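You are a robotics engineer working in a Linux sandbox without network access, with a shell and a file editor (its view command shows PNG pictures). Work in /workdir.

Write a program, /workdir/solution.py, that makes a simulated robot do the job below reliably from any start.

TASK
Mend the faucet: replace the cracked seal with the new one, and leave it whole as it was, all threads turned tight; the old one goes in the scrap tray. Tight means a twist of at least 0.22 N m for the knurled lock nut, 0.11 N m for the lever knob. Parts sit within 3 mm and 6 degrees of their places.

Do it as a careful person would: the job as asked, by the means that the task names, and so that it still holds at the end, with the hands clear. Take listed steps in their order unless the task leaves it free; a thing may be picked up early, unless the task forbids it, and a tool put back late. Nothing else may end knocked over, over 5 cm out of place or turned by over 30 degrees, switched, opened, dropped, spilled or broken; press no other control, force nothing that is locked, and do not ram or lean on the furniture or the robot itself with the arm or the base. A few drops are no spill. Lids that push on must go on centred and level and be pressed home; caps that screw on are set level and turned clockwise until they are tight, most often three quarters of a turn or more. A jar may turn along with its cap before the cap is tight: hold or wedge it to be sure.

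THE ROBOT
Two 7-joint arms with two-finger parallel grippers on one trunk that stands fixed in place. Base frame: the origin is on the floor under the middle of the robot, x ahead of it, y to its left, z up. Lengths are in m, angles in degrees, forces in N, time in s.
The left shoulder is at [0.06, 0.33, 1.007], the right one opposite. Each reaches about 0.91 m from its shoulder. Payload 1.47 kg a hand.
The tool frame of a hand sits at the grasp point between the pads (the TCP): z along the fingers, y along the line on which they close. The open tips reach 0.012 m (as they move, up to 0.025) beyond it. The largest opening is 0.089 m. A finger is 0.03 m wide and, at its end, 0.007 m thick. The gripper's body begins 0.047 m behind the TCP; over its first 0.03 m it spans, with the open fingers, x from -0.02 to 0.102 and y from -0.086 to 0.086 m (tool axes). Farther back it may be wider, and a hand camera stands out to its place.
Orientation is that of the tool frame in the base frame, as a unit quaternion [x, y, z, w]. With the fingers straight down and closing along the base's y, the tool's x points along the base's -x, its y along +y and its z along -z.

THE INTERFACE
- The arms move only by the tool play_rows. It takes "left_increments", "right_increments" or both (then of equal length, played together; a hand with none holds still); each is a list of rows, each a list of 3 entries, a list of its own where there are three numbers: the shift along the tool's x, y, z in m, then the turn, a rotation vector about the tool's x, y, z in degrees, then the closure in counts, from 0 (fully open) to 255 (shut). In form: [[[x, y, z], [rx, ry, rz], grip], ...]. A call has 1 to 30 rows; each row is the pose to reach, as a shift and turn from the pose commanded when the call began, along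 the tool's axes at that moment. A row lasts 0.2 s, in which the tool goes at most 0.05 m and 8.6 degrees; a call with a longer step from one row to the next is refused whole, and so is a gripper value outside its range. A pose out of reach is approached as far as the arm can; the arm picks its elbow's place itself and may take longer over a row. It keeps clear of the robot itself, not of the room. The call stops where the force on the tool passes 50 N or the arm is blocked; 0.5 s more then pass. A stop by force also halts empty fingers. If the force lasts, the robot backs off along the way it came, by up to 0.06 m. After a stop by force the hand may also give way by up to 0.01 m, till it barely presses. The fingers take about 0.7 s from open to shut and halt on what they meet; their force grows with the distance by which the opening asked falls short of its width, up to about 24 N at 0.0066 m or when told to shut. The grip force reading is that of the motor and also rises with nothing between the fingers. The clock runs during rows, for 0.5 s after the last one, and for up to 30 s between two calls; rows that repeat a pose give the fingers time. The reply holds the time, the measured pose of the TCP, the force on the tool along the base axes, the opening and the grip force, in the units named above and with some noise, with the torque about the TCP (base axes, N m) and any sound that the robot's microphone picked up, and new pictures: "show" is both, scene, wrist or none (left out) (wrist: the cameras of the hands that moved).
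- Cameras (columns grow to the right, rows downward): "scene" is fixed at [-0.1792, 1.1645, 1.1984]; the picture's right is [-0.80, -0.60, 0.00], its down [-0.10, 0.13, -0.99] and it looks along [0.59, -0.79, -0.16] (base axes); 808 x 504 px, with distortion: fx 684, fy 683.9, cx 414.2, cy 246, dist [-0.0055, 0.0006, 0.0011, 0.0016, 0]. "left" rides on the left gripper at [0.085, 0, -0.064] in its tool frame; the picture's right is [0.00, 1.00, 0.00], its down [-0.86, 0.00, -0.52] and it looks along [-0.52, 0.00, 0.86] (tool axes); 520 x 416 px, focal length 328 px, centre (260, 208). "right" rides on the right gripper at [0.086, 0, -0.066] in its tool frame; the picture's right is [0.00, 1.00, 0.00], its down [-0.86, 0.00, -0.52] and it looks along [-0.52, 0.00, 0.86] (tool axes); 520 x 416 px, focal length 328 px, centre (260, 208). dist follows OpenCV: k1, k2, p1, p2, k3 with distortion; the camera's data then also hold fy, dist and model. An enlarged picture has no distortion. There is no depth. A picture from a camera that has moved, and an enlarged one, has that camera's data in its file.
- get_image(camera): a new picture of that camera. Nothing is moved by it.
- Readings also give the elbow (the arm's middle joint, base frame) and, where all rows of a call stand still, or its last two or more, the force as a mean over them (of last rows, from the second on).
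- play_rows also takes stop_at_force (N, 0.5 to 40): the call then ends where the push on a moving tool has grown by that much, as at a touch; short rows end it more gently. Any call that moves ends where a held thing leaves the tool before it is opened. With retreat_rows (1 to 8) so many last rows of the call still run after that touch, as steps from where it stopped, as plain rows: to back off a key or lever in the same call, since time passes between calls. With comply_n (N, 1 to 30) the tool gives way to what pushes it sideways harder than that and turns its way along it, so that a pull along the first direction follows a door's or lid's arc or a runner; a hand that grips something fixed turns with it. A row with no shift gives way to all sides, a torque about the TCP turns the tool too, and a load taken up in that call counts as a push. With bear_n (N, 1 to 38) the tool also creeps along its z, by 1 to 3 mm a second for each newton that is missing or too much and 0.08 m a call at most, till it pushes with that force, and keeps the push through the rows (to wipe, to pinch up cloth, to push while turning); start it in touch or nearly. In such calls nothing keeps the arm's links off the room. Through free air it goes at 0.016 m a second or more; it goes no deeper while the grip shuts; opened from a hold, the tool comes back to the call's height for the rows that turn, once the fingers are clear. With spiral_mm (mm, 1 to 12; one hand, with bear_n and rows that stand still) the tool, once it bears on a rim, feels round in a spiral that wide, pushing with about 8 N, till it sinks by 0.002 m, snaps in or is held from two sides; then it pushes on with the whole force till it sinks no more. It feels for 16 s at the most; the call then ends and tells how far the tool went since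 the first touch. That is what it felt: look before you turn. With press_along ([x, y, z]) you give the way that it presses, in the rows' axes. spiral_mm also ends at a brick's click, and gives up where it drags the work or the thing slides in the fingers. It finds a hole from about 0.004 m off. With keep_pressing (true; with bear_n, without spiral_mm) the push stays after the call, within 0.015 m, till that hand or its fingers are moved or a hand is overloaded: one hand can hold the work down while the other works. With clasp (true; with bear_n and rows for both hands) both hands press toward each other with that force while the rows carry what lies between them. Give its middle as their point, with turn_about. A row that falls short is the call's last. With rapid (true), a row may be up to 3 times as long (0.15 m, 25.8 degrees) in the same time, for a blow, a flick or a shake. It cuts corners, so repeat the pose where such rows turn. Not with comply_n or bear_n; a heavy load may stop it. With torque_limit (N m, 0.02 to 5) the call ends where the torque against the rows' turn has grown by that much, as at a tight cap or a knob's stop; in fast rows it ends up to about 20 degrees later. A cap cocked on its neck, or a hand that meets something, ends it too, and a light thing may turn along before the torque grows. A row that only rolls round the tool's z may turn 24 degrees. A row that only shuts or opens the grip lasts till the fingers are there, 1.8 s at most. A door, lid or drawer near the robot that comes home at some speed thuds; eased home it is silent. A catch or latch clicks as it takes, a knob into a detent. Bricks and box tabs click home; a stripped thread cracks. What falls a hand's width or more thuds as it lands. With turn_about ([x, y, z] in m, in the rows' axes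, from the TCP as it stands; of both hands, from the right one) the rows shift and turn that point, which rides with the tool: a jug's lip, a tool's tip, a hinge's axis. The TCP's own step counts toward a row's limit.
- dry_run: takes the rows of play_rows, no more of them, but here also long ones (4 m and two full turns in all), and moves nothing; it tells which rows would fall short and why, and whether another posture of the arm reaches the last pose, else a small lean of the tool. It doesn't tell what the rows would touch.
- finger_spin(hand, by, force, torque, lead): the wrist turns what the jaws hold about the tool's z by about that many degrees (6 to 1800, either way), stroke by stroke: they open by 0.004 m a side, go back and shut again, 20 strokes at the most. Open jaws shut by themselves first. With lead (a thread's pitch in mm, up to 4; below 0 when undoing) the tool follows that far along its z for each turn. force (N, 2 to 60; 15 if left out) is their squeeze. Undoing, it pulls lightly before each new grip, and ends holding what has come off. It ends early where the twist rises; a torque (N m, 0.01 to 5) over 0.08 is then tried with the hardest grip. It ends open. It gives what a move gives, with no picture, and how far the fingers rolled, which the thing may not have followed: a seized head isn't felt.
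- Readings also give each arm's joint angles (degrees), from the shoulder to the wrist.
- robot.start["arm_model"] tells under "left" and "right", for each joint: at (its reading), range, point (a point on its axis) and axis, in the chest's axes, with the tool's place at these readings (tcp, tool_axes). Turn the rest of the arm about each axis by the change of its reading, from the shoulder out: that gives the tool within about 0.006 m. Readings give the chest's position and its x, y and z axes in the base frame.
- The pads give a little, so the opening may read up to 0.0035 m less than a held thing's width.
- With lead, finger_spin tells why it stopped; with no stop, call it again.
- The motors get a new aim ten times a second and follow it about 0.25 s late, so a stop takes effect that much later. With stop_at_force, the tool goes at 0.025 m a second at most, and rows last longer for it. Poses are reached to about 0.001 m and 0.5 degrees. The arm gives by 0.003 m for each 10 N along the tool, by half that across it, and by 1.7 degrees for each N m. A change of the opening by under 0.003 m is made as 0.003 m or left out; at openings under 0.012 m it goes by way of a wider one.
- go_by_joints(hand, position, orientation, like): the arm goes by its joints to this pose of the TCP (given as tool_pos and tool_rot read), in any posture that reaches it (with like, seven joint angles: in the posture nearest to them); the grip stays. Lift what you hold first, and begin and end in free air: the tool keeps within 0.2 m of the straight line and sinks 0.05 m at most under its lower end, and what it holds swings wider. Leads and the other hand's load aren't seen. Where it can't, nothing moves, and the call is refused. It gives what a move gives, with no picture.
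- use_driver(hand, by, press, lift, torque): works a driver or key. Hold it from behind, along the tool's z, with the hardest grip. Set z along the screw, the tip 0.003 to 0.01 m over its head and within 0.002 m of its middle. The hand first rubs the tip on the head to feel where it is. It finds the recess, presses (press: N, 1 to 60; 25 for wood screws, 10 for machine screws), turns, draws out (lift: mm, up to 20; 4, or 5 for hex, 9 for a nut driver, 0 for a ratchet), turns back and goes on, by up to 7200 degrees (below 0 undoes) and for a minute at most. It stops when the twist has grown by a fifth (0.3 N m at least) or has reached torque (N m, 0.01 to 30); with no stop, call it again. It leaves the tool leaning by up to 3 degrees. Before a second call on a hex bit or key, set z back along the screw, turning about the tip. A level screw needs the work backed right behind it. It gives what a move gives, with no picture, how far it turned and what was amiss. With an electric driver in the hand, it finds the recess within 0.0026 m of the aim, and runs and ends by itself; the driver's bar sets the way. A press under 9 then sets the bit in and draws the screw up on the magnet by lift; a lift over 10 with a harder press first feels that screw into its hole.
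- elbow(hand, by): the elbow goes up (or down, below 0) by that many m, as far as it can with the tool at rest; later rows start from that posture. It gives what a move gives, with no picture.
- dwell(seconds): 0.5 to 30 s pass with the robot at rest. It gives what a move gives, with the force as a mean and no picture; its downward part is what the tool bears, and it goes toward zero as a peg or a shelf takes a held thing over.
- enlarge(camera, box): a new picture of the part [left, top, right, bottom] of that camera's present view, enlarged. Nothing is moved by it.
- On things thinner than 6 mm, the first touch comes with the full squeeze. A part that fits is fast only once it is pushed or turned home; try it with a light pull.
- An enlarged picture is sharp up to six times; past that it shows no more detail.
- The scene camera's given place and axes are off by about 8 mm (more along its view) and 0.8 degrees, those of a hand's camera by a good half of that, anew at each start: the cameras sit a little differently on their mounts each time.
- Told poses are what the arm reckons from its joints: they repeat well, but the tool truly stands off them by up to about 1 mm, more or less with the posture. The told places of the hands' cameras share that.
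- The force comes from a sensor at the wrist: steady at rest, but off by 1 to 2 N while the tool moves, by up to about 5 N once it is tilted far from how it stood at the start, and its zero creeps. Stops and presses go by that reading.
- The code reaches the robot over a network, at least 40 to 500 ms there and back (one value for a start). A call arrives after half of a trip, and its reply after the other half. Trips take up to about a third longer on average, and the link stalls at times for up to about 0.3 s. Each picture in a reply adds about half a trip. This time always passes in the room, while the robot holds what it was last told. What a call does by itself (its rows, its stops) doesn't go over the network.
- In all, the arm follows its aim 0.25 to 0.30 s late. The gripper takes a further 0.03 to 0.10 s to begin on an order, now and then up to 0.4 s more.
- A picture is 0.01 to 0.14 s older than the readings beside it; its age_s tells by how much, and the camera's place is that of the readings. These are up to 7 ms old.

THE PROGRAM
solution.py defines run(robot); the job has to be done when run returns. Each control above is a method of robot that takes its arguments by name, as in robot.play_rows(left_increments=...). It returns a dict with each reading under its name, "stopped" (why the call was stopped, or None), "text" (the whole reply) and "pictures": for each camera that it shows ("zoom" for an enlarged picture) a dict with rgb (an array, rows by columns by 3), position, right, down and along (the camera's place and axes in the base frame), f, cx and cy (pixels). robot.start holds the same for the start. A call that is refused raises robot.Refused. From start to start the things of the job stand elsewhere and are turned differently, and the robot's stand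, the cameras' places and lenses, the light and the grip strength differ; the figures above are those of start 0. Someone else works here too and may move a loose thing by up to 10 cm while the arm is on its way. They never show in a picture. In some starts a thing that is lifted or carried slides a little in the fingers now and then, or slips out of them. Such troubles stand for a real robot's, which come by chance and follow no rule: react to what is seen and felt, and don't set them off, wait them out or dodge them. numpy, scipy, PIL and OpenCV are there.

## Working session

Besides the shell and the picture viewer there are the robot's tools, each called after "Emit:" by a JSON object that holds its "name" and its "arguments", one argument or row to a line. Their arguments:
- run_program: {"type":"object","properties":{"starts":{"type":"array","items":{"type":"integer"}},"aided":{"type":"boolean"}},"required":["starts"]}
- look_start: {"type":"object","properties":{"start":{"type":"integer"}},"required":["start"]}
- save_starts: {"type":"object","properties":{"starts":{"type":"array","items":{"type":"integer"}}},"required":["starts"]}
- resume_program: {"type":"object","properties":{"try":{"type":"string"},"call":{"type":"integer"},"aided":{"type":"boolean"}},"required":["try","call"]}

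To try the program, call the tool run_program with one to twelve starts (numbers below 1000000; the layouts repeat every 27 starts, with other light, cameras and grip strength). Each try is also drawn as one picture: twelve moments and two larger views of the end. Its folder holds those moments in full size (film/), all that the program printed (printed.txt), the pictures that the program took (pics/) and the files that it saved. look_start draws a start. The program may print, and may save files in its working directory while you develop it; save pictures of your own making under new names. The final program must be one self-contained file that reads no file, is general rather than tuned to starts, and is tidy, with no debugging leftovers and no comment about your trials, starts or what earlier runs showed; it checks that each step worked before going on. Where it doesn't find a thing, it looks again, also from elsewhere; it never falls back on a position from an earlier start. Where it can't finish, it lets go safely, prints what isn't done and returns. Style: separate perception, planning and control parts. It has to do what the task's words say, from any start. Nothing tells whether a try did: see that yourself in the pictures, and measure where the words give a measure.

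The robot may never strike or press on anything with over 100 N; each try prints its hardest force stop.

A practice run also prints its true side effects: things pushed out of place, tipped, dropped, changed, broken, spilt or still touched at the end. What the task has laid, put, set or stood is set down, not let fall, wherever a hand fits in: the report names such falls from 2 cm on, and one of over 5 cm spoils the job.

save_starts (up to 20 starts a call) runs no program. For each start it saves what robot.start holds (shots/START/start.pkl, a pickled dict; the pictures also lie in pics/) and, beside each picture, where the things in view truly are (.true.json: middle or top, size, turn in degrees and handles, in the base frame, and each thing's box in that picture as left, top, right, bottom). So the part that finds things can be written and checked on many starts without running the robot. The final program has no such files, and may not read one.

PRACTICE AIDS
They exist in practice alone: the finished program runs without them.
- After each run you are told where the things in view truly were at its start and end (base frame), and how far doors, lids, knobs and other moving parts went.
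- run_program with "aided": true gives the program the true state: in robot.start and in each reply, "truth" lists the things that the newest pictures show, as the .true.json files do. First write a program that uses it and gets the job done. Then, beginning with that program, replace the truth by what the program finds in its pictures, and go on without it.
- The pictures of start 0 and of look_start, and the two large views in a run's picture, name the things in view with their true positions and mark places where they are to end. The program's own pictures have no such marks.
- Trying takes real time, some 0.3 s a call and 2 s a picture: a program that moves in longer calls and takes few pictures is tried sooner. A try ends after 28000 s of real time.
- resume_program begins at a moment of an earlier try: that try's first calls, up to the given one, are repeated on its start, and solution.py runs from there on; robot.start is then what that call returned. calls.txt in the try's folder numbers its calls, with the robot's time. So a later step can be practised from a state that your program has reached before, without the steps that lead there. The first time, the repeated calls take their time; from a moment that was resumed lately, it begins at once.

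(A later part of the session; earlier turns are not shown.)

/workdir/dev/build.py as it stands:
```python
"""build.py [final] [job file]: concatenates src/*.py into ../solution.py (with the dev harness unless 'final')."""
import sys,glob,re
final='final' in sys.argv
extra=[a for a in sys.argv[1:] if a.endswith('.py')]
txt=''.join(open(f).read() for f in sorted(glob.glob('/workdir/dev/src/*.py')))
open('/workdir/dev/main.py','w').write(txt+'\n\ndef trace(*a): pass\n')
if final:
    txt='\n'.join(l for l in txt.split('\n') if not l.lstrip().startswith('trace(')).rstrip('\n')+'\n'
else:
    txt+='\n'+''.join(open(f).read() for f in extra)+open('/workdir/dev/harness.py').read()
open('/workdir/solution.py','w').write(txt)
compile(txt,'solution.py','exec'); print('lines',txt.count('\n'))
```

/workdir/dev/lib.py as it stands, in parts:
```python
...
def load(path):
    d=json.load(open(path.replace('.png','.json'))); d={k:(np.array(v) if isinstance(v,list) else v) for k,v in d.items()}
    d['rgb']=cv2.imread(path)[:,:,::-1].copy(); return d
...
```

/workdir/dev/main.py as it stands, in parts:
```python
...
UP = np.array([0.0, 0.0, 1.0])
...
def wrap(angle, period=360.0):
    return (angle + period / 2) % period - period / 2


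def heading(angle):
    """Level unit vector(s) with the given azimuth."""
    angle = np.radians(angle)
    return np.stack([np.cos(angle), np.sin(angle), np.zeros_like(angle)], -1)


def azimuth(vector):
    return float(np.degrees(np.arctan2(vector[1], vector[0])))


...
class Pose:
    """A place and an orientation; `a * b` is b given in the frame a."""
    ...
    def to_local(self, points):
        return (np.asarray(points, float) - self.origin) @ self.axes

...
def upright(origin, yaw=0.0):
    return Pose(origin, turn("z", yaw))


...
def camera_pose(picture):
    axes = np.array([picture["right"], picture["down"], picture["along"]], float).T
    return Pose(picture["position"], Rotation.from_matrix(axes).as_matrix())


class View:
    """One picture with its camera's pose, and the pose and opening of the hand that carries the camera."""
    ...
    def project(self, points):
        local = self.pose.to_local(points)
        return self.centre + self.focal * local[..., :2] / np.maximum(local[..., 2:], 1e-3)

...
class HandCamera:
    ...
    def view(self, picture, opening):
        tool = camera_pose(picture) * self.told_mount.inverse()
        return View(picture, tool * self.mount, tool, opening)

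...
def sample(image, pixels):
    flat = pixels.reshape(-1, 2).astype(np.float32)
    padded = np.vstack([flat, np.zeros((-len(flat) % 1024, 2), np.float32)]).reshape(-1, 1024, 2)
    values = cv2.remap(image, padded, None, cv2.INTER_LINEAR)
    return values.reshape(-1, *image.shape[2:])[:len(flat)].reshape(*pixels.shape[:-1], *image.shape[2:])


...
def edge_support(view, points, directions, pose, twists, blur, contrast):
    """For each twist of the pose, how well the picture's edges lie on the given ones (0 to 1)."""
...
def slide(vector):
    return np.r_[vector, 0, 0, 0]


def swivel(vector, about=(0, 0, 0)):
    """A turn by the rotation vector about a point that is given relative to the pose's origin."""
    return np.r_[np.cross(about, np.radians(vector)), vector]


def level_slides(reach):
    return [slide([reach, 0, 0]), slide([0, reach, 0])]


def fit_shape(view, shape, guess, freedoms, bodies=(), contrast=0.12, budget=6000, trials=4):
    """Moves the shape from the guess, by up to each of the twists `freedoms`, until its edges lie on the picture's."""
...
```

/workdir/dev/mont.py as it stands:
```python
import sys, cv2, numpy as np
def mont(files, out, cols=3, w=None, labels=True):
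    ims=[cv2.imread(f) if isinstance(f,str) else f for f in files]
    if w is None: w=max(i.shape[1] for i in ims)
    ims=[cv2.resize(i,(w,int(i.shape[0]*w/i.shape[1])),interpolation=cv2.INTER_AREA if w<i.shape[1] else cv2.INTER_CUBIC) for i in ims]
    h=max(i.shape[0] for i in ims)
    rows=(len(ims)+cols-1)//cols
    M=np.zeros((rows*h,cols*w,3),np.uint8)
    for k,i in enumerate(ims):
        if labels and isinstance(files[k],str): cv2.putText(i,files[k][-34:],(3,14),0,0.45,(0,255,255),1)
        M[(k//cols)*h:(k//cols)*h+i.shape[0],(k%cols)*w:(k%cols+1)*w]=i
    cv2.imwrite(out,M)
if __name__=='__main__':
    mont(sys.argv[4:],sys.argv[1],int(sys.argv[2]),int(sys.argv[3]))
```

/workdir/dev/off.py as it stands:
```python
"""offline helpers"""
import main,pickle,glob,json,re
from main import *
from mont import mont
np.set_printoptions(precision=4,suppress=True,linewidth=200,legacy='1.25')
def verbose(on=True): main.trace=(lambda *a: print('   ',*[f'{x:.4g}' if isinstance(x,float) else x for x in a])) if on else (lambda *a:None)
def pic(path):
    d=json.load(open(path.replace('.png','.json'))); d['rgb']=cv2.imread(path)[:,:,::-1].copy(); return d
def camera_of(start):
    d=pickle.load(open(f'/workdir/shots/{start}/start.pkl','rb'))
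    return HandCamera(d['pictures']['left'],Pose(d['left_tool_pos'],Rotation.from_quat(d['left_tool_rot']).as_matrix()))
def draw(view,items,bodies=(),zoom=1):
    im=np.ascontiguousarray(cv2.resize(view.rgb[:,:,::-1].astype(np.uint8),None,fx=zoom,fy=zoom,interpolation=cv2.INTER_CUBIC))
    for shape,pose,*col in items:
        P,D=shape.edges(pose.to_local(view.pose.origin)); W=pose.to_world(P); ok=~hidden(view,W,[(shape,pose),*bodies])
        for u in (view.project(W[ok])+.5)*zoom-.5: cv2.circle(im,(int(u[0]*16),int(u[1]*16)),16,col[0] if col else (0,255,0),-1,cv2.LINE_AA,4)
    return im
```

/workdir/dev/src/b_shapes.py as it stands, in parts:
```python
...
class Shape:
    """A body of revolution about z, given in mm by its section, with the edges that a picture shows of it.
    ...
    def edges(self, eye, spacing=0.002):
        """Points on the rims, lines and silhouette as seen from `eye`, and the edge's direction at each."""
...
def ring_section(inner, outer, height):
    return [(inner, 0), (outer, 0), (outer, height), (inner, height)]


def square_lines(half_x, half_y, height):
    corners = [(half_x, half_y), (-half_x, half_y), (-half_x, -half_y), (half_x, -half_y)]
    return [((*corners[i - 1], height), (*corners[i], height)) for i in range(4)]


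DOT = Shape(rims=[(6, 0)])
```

View /workdir/dev/m.png

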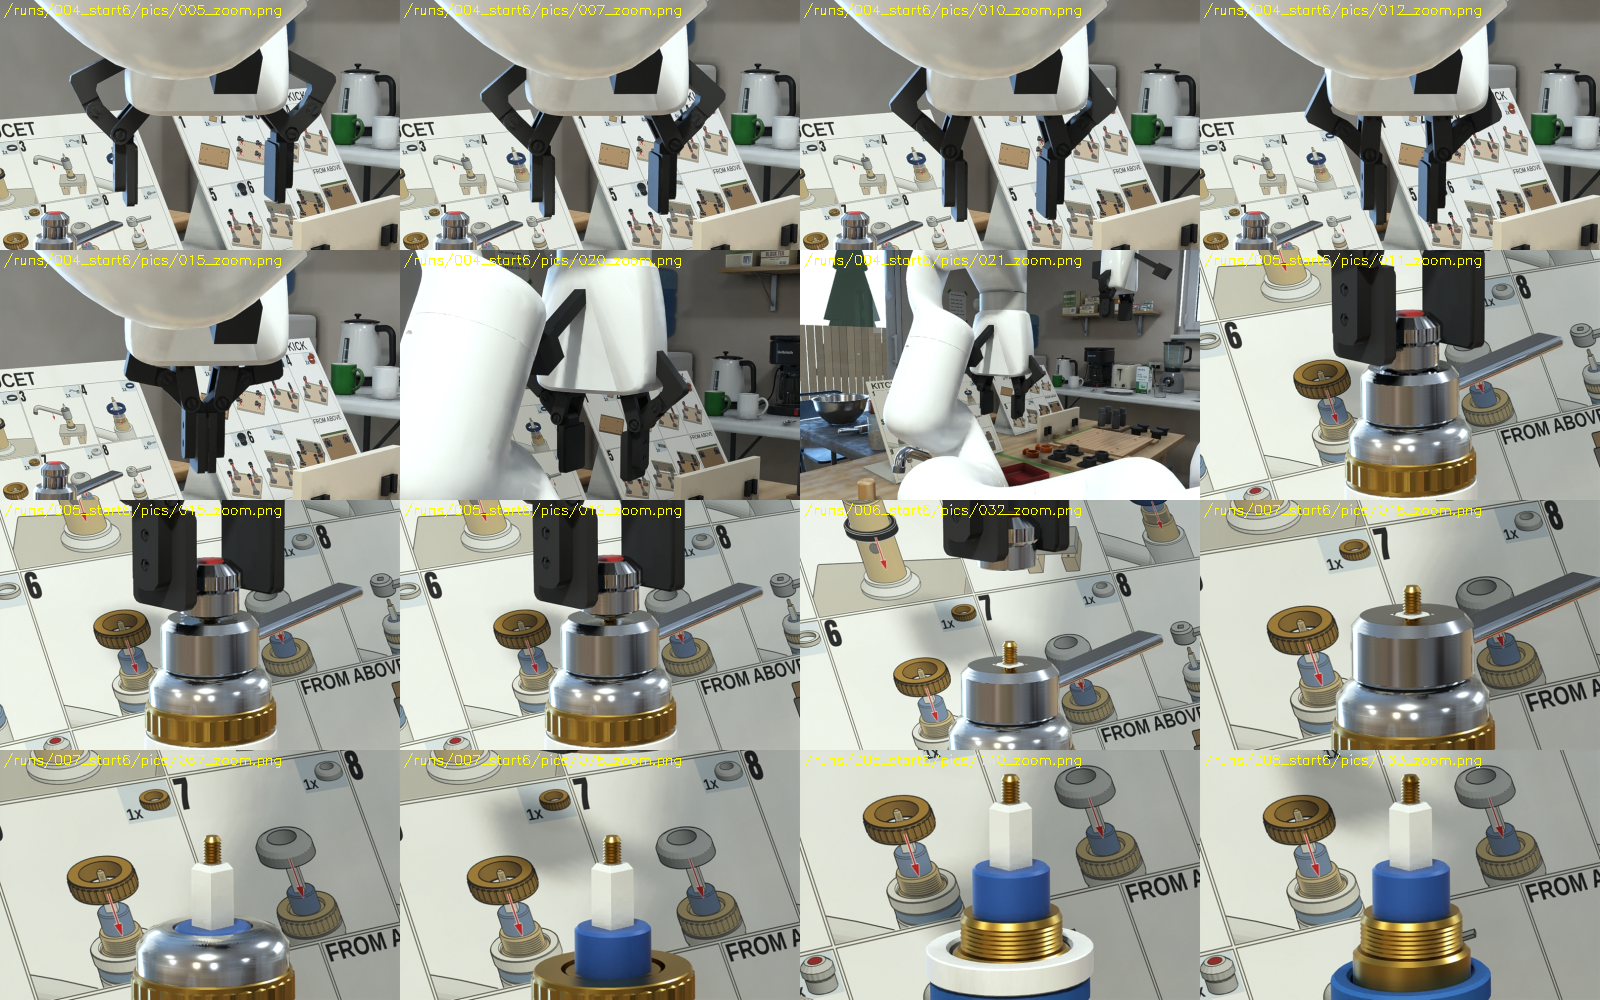

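```bash
cd /workdir/dev; cat >> off.py <<'E'
def rim_map(items,rs,zs,arc=None):
    """items: (view,pose); mean edge support of circles (r,z) in mm"""
    M=np.zeros((len(zs),len(rs))); a=np.linspace(0,360,120,endpoint=False)
    for v,pose in items:
        aa=a if arc is None else azimuth(pose.to_local(v.pose.origin))+np.linspace(*arc,60)
        for i,r in enumerate(rs):
            M[:,i]+=edge_support(v,r/1000*heading(aa),heading(aa+90),pose,np.array([slide(pose.axes[:,2]*z/1000) for z in zs]),1,.12)
    return M/len(items)
def rim_peaks(M,rs,zs,n=10):
    pk=np.argwhere(ndimage.maximum_filter(M,7)==M); pk=sorted(pk,key=lambda p:-M[tuple(p)])[:n]
    return [(round(float(rs[j]),1),round(float(zs[i]),1),round(float(M[i,j]),2)) for i,j in pk]
E
cat > t_rim.py <<'E'
from off import *
for s,c in [(6,(.670,.1604)),(3,(.6441,.0932))]:
    cam=camera_of(s); cam.mount=pickle.load(open(f'mount{s}.pkl','rb'))
    it=[(cam.view(pic(f),.0888),Pose([*c,.9])) for f in sorted(glob.glob(f'/workdir/runs/037_start{s}/pics/*zoom.png'))]
    rs=np.arange(4,28,.2); zs=np.arange(-10,58,.2)
    print(rim_peaks(rim_map(it,rs,zs),rs,zs)); print(rim_peaks(rim_map(it,rs,zs,(-70,70)),rs,zs))
cam=camera_of(6)
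# rectified side views
out=[]
for f,u0 in [('007_start6/pics/048',0),('007_start6/pics/057',0),('006_start6/pics/032',0),('008_start6/pics/163',0)]:
    p=pic(f'/workdir/runs/{f}_zoom.png'); v=View(p,camera_pose(p)); r=v.pose.axes[:,0]
    R,Zz=np.meshgrid(np.arange(-32,32,.125)/1000,np.arange(985,860,-.125)/1000)
    P=np.array([.67,.16,0])+R[...,None]*r+Zz[...,None]*UP
    im=np.ascontiguousarray(sample(v.rgb,v.project(P))[:,:,::-1].astype(np.uint8))
    out.append(im)
cv2.imwrite('m.png',np.hstack(out))
E
python3 t_rim.py
```

```text
[(5.8, 53.4, 0.66), (8.6, 53.4, 0.32), (16.8, 32.4, 0.31), (13.2, 49.2, 0.29), (20.0, 28.8, 0.28), (23.6, 7.0, 0.2), (23.4, 10.0, 0.2), (23.2, 11.8, 0.19), (13.6, 44.4, 0.19), (14.4, 45.8, 0.19)]
[(5.8, 53.4, 0.68), (17.0, 32.6, 0.38), (8.6, 53.4, 0.34), (13.4, 49.6, 0.31), (13.6, 44.4, 0.28), (20.0, 29.6, 0.26), (8.8, 57.2, 0.24), (25.0, -1.8, 0.22), (24.6, 6.0, 0.21), (23.4, -9.8, 0.21)]
[(6.0, 53.4, 0.69), (17.0, 32.6, 0.39), (20.0, 29.0, 0.39), (8.6, 53.4, 0.36), (13.4, 49.4, 0.33), (23.8, 6.4, 0.24), (23.8, 4.6, 0.23), (24.6, -2.2, 0.23), (23.4, 9.6, 0.23), (24.4, -1.0, 0.22)]
[(6.0, 53.4, 0.72), (17.0, 32.6, 0.52), (20.0, 29.2, 0.44), (8.6, 53.2, 0.35), (13.4, 49.6, 0.33), (5.4, 49.8, 0.3), (13.6, 44.2, 0.27), (25.2, 3.0, 0.24), (25.0, -0.2, 0.24), (24.6, -3.6, 0.24)]
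```

```bash
cd /workdir/dev; cat > t_rim.py <<'E'
from off import *
cam=camera_of(6); cam.mount=pickle.load(open('mount6.pkl','rb'))
def V(n,w=.06): a,b=n.split('/'); return cam.view(pic(f'/workdir/runs/{a}_start6/pics/{b}_left.png'),w)
def rep(name,files,z0,z1,c=(.67,.1604),arc=None,n=7):
    rs=np.arange(2,32,.2); zs=np.arange(z0,z1,.2)
    print(name,rim_peaks(rim_map([(V(f),Pose([*c,.74])) for f in files],rs,zs,arc),rs,zs,n))
rep('nut',['035/437','035/451','035/464','035/475'],140,180)
rep('nut near',['035/437','035/451','035/475'],50,160,arc=(-60,60),n=12)
rep('glide',['033/404','033/407'],130,150)
rep('post',['018/324','018/328','018/331','018/351'],130,205,n=9)
rep('post near',['018/351','018/349','018/353'],50,150,arc=(-60,60))
rep('dome',['035/481','035/486'],155,176)
rep('spout',['033/379'],50,80,c=(.765,.3104))
fs=['033/404','033/407','033/413','033/415','033/417','035/477','035/485','035/488','019/367','019/370']
fs=[f for f in [f"/workdir/runs/{n.split('/')[0]}_start6/pics/{n.split('/')[1]}_left.png" for n in fs] if glob.glob(f)]
mont(fs,'m.png',4,400)
E
python3 t_rim.py
```

```text
nut [(17.0, 157.8, 0.53), (12.6, 170.6, 0.49), (25.0, 157.8, 0.46), (26.4, 144.2, 0.34), (26.8, 145.6, 0.34), (27.4, 149.8, 0.34), (12.6, 157.4, 0.33)]
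nut near [(17.4, 158.6, 0.71), (26.2, 143.6, 0.7), (23.2, 127.2, 0.61), (22.8, 126.2, 0.61), (12.2, 156.8, 0.61), (24.4, 130.2, 0.61), (21.4, 120.6, 0.55), (21.2, 119.8, 0.55), (25.8, 70.2, 0.54), (26.2, 73.0, 0.54), (26.0, 71.0, 0.54), (26.6, 74.8, 0.54)]
glide [(2.0, 141.2, 0.21), (26.2, 146.8, 0.19), (8.0, 136.6, 0.19), (26.4, 137.6, 0.18), (13.0, 138.6, 0.18), (20.0, 146.4, 0.18), (12.0, 136.8, 0.17)]
post [(12.6, 171.0, 0.54), (2.8, 200.4, 0.42), (15.2, 159.2, 0.41), (16.0, 155.6, 0.4), (16.2, 153.2, 0.4), (16.4, 154.0, 0.4), (13.0, 161.4, 0.39), (17.4, 147.2, 0.38), (18.4, 142.4, 0.36)]
post near [(22.8, 67.6, 0.74), (18.8, 67.0, 0.55), (19.2, 148.4, 0.55), (15.4, 142.4, 0.51), (22.4, 78.0, 0.49), (23.6, 81.4, 0.49), (13.2, 149.6, 0.47)]
dome [(15.2, 171.0, 0.22), (12.0, 169.2, 0.18), (19.0, 169.6, 0.15), (24.8, 164.4, 0.13), (6.8, 171.2, 0.12), (27.6, 160.0, 0.12), (22.6, 166.4, 0.12)]
spout [(16.6, 66.4, 0.83), (20.0, 67.6, 0.65), (20.2, 57.0, 0.64), (20.0, 62.0, 0.58), (26.2, 68.4, 0.5), (16.8, 76.4, 0.48), (26.6, 50.2, 0.3)]
```

```bash
cd /workdir; cut -c1-900 runs/035_start6/printed.txt | grep -v -E "^(pick|lifted|  expect)" | head -30; grep -v TRUE runs/033_start6/printed.txt | tail -4 | cut -c1-600
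```

```text
   TRUE knurled lock nut [0.67, 0.16, 0.891] yaw 0.0 tilt 0 [0.885, 0.898]
   TRUE swivel spout [0.65, 0.241, 0.868] yaw -77.0 tilt 0 [0.817, 0.919]
nut [(1.2, 0.53, 0.37), (2.3, 0.47, 0.44), (3.5, 0.62, 0.47), (5.2, 0.68, 0.56)]
   TRUE knurled lock nut [0.67, 0.16, 0.891] yaw 0.0 tilt 0 [0.885, 0.898]
on tube t 981.8 p [0.6436 0.2674 0.885 ] zax [ 0.082 -0.366 -0.927] F [-5.   0.5  1.5] T [-0.04 -0.12  0.15] w 0.02 ff 28.2 stop None
swivel t 983.4 p [0.6434 0.2673 0.885 ] zax [ 0.086 -0.364 -0.927] F [3.3 2.1 0.3] T [ 0.08  0.21 -0.68] w 0.02 ff 28.5 stop None
   TRUE swivel spout [0.65, 0.241, 0.868] yaw -77.0 tilt 0 [0.817, 0.919]
swivel t 986.0 p [0.6433 0.2672 0.885 ] zax [ 0.083 -0.364 -0.927] F [1.2 1.6 0.6] T [-0.14  0.2  -0.43] w 0.0204 ff 27.5 stop stopped in row 5 (left hand): the force on the tool changed by as much as was asked; the commanded pose now lies on the row's line, as far along as the tool got
   TRUE swivel spout [0.65, 0.241, 0.868] yaw -77.0 tilt 0 [0.817, 0.919]
swivel t 988.6 p [0.6433 0.2671 0.885 ] zax [ 0.078 -0.365 -0.928] F [1.9 1.4 0.7] T [-0.19  0.12 -0.31] w 0.02 ff 27.9 stop stopped in row 5 (left hand): the force on the tool changed by as much as was asked; the commanded pose now lies on the row's line, as far along as the tool got
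   TRUE swivel spout [0.65, 0.241, 0.868] yaw -77.0 tilt 0 [0.817, 0.919]
   TRUE swivel spout [0.65, 0.241, 0.868] yaw -77.0 tilt 0 [0.817, 0.919]
   TRUE knurled lock nut [0.67, 0.16, 0.891] yaw 0.0 tilt 0 [0.885, 0.898]
put dome t 1022.7 p [0.6707 0.1607 0.9217] zax [-0.    -0.002 -1.   ] F [-0.1  0.6  0.3] T [-0.12 -0.09 -0.01] w 0.0484 ff 27.7 stop stopped in row 23 (left hand): the force on the tool changed by as much as was asked; the commanded pose now lies on the row's line, as far along as the tool got
   TRUE dome cover [0.67, 0.16, 0.905] yaw -90.0 tilt 0 [0.898, 0.912]
put faucet lever t 1052.9 p [0.6702 0.1599 0.9397] zax [ 0.001  0.001 -1.   ] F [-0.5  0.8  0.1] T [-0.12 -0.03 -0.01] w 0.0384 ff 27.8 stop stopped in row 17 (left hand): the force on the tool changed by as much as was asked; the commanded pose now lies on the row's line, as far along as the tool got
   TRUE faucet lever [0.67, 0.129, 0.923] yaw -90.0 tilt 0 [0.912, 0.935]
put knob t 1080.6 p [0.6698 0.1603 0.9667] zax [-0.004  0.    -1.   ] F [ 0.6  0.4 -1.8] T [-0.08 -0.02  0.  ] w 0.0267 ff 27.9 stop stopped in row 8 (left hand): the force on the tool changed by as much as was asked; the commanded pose now lies on the row's line, as far along as the tool got
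   TRUE lever knob [0.67, 0.16, 0.949] yaw -177.0 tilt 0 [0.938, 0.959]
1144.0 [0.6702 0.1599 0.9653] fingers rolled: 1090.0 | strokes: 7
   TRUE lever knob [0.67, 0.16, 0.946] yaw 173.0 tilt 0 [0.935, 0.956]
1193.8 [0.6702 0.1601 0.9642] fingers rolled: 720.0 | strokes: 5
   TRUE lever knob [0.67, 0.16, 0.944] yaw 173.0 tilt 0 [0.933, 0.954]
   TRUE faucet lever [0.67, 0.129, 0.923] yaw -90.0 tilt 0 [0.912, 0.934]
knob [(1.3, 0.01, 0.0), (2.9, 0.0, 0.0), (4.5, 0.01, 0.01), (5.9, 0.01, 0.0), (7.5, 0.01, 0.0), (9.0, 0.01, 0.0), (10.8, 0.01, 0.0), (11.7, 0.01, 0.02), (13.6, 0.0, 0.0), (14.7, 0.0, -0.01), (16.5, 0.01, 0.0), (17.8, -0.01, -0.02), (19.5, 0.02, -0.01), (21.1, 0.0, 0.0), (22.3, 0.01, 0.0), (24.1, 0.01, 0.0), (25.4, 0.0, -0.01), (27.0, 0.02, 0.01), (28.6, 0.0, -0.01), (30.2, 0.01, 0.0), (30.8, -0.01, 0.0), (30.9, -0.01, 0.0), (31.4, 0.02, 0.01), (31.4, 0.01, 0.0), (31.5, 0.0, 0.0), (32.2, -0.02, -0.02), (32.0, -0.01, -0.02), (32.1, -0.02, -0.02), (32.2, -0.01, -0.02), (32.4, -0.01, -0.01)]
   TRUE lever knob [0.67, 0.16, 0.944] yaw 148.0 tilt 0 [0.933, 0.954]
3 869.0 [0.6705 0.1601 0.9131] [-0.09 -0.07 -0.01] 0.0748 fingers rolled: 360.0 | strokes: 3
4 898.5 [0.6699 0.1599 0.9113] [-0.12 -0.01 -0.01] 0.0748 fingers rolled: 360.0 | strokes: 3
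5 935.6 [0.6697 0.1599 0.91  ] [-0.12 -0.01 -0.02] 0.0748 fingers rolled: 312.0 | strokes: 4 | stopped: the twist at the wrist rose to the torque asked for
6 948.6 [0.67   0.1604 0.9096] [-0.15 -0.03 -0.01] 0.0748 fingers rolled: 0.0 | strokes: 2 | stopped: the twist at the wrist rose to the torque asked for
```

```bash
cd /workdir/dev; python3 - <<'E'
s=open('src/b_shapes.py').read()
s=s[:s.index('DOT = Shape')]+'''DOT = Shape(rims=[(6, 0)])
TUBE_ROOT, TUBE_SLOPE = 23.5, 0.404
TUBE = Shape(tube=((45, 0, TUBE_ROOT + 45 * TUBE_SLOPE), (160, 0, TUBE_ROOT + 160 * TUBE_SLOPE), 10))
HANDLE_EDGES = [((24, side * 8, 14), (81, side * 9, 21.5)) for side in (-1, 1)] + [((82, -8, 21.5), (82, 8, 21.5))]
HANDLE = Shape(lines=HANDLE_EDGES)
POST = Shape([(0, 68), (18.75, 68), (18.75, 142), (17.4, 145), (16.2, 145), (16.2, 156), (15.2, 158), (12.6, 158),
              (12.6, 171), (5.5, 172), (5.5, 192), (3, 192), (3, 201), (0, 202)],
             rims=[(12.6, 171), (15.2, 158), (16.2, 156), (18.75, 142), (2.8, 200.5)])
PEG = Shape([(0, 12), (18, 12), (18, 63), (16.3, 65), (0, 65)], rims=[(16.3, 65), (18, 63)],
            lines=square_lines(35, 35, 12))
SLAB = Shape(lines=square_lines(75, 55, 55))
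TRAY = Shape(lines=square_lines(50, 50, 28) + square_lines(47, 47, 28))

DOT_LEVEL = 0.2136
POST_TOP = 0.2025
SHOULDER = 0.145
SLAB_TOP = 0.055
TRAY_FLOOR, TRAY_RIM = 0.003, 0.028
PEG_FOOT, PEG_TOP = 0.012, 0.065
PEG_FROM_FAUCET = np.array([-0.150, 0.095, 0.0])


@dataclass(frozen=True, eq=False)
class Part:
    """A part of the faucet. Its frame lies in the middle of its underside; `seat` is that point's height over the table."""
    name: str
    shape: Shape
    seat: float
    width: float
    grab: float = 0.001
    pitch: float = 0.0
    twist: float = 0.0


KNOB = Part("lever knob", Shape([(0, 0), (12.5, 0), (12.5, 9), (13.5, 12), (13.4, 17), (8.6, 21), (0, 21)],
                                rims=[(6, 21), (8.6, 21), (13.4, 17)]),
            seat=0.1925, width=0.027, grab=0.004, pitch=0.001, twist=0.11)
LEVER = Part("faucet lever", Shape([(0, 0), (20, 0), (20, 17), (17, 20.5), (0, 20.5)], rims=[(17, 20.5), (20, 17), (20, 0)],
                                   lines=HANDLE_EDGES + square_lines(5.3, 5.3, 20.5)),
             seat=0.172, width=0.039, grab=0.003)
DOME = Part("dome cover", Shape([(13.5, 0), (24, 0), (24, 6), (22.5, 10), (19.5, 13), (15, 14), (13.5, 13.5)],
                                rims=[(13.5, 13.5), (24, 0)]),
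            seat=0.158, width=0.048, grab=0.0015)
NUT = Part("knurled lock nut", Shape(ring_section(17, 25, 13), rims=[(17, 13), (24.7, 13), (25, 0)]),
           seat=0.145, width=0.050, grab=0.0015, pitch=0.0015, twist=0.22)
GLIDE = Part("glide ring", Shape(ring_section(19.7, 26.5, 9), rims=[(19.7, 9), (26.5, 9), (26.5, 0), (19.7, 0)]),
             seat=0.136, width=0.053, grab=0.0015)
SEAL_SHAPE = Shape(ring_section(19.7, 25.7, 9), rims=[(19.7, 9), (25.7, 9), (25.7, 0), (19.7, 0)])
TOP_SEAL = Part("blue top seal", SEAL_SHAPE, seat=0.127, width=0.051)
OLD_SEAL = Part("cracked seal", SEAL_SHAPE, seat=0.068, width=0.051)
NEW_SEAL = Part("new seal", SEAL_SHAPE, seat=0.068, width=0.051)
SPOUT = Part("swivel spout", Shape(ring_section(19.5, 25.6, 59), rims=[(25.6, 59), (19.7, 59), (19.5, 0)],
                                   tube=((28, 0, TUBE_ROOT + 28 * TUBE_SLOPE), (160, 0, TUBE_ROOT + 160 * TUBE_SLOPE), 10)),
             seat=0.077, width=0.020)


'''
open('src/b_shapes.py','w').write(s)
E
python3 build.py job_collect.py; cat > t_sur.py <<'E'
from off import *
ims=[]
for s,c,yaw in [(6,(.670,.1604),-90),(3,(.6441,.0932),-45),(7,(.6701,.0594),-90)]:
    cam=camera_of(s); cam.mount=pickle.load(open(f'mount{s}.pkl','rb')); foot=np.array([*c,.74])
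    fs=sorted(glob.glob(f'/workdir/runs/037_start{s}/pics/*left.png')); V=[cam.view(pic(f),.0888) for f in fs]
    z=cam.view(pic(sorted(glob.glob(f'/workdir/runs/037_start{s}/pics/*zoom.png'))[-1]),.0888)
    v=V[2]; it=[]
    for shape,h in ((TUBE,.077),(HANDLE,.172),(SLAB,0)):
        ys=np.arange(-180,180,.5); P,D=shape.edges(np.array([0,0,.4]))
        sc=edge_support(v,P,D,Pose(foot+UP*h),np.array([[0,0,0,0,0,y] for y in ys]),1,.12); y=ys[sc.argmax()]
        f=fit_shape(v,shape,upright(foot+UP*h,y),[swivel(UP*2)]); print(s,round(f.pose.yaw,2),round(f.score,2),sc.max().round(2),sc[np.abs(wrap(ys-y,180 if h==0 else 360))>12].max().round(2)); it.append((shape,f.pose))
    F=upright(foot,yaw)
    for w in (V[2],V[4]):
        f=fit_shape(w,PEG,F*Pose(PEG_FROM_FAUCET),level_slides(.03),contrast=.06); print('peg',F.to_local(f.pose.origin),f.score)
    ims.append(draw(v,it+[(PEG,f.pose)],zoom=1.5)[100:560]); ims.append(draw(z,it,zoom=1.5)[100:560])
mont(ims,'m.png',2)
E
python3 t_sur.py
```

```text
lines 763
6 109.71 0.68 0.6 0.29
6 -88.77 0.5 0.5 0.37
6 -89.62 0.33 0.33 0.1
peg [-0.1507  0.0958  0.    ] 0.4308222912762552
peg [-0.1497  0.096   0.    ] 0.4639472269303898
3 154.7 0.7 0.7 0.23
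3 -44.34 0.5 0.5 0.35
3 134.73 0.31 0.31 0.11
peg [-0.1505  0.0956  0.    ] 0.4975147632902391
peg [-0.1496  0.0949  0.    ] 0.6198156371761601
7 109.83 0.63 0.62 0.14
7 -89.38 0.52 0.51 0.3
7 -89.73 0.35 0.35 0.12
peg [-0.1506  0.0947  0.    ] 0.4693352080719302
peg [-0.1501  0.0944  0.    ] 0.5056480227681978
```

View /workdir/dev/m.png

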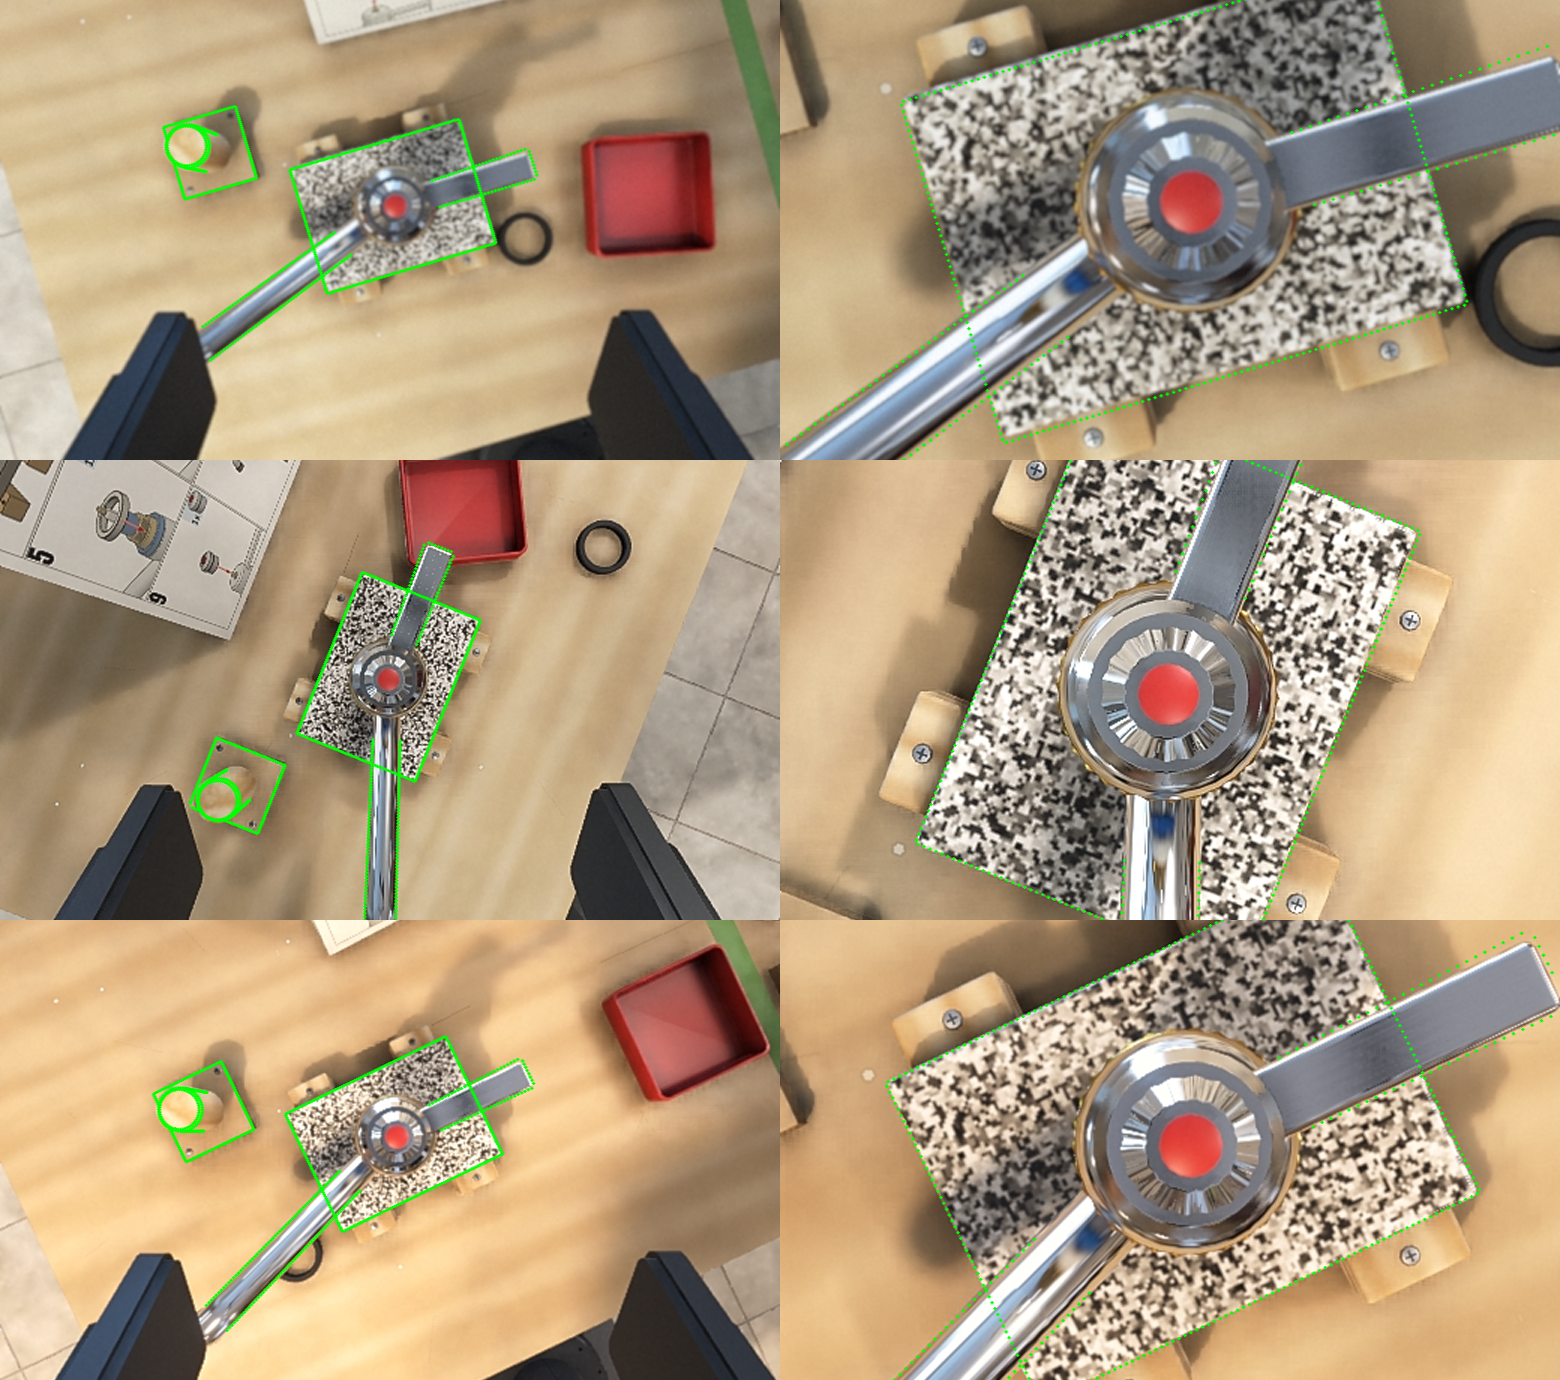

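```bash
cd /workdir/dev; cat > t_wood.py <<'E'
from off import *
ims=[]
fs=[sorted(glob.glob(f'/workdir/runs/037_start{s}/pics/*left.png'))[k] for s,k in ((6,3),(3,1),(3,3),(7,3))]+['/workdir/runs/035_start6/pics/481_left.png','/workdir/runs/035_start6/pics/464_left.png','/workdir/shots/9/pics/000_left.png','/workdir/shots/4/pics/000_left.png']
for f in fs:
    rgb=cv2.GaussianBlur(pic(f)['rgb'].astype(np.float32),(0,0),1.2)
    L=np.log(rgb+8); warm=L[...,0]-L[...,2]; green=2*L[...,1]-L[...,0]-L[...,2]
    c=(warm>.2)&(warm<1.0); w0,g0=np.median(warm[c]),np.median(green[c]); l0=np.median(L[...,1][c])
    print(f[-32:],round(w0,2),round(g0,2),np.exp(l0).round())
    a=cv2.applyColorMap(np.clip((warm/w0)*128,0,255).astype(np.uint8),cv2.COLORMAP_JET); b=cv2.applyColorMap(np.clip((green-g0)*640+128,0,255).astype(np.uint8),cv2.COLORMAP_JET)
    ims+=[cv2.imread(f),a,b]
mont(ims,'m.png',6,290)
E
python3 t_wood.py
```

```text
uns/037_start6/pics/052_left.png 0.36 0.1 184.0
uns/037_start3/pics/004_left.png 0.36 0.09 181.0
uns/037_start3/pics/046_left.png 0.37 0.1 191.0
uns/037_start7/pics/051_left.png 0.48 0.09 185.0
uns/035_start6/pics/481_left.png 0.39 0.1 126.0
uns/035_start6/pics/464_left.png 0.37 0.11 187.0
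orkdir/shots/9/pics/000_left.png 0.42 0.08 164.0
orkdir/shots/4/pics/000_left.png 0.41 0.13 194.0
```

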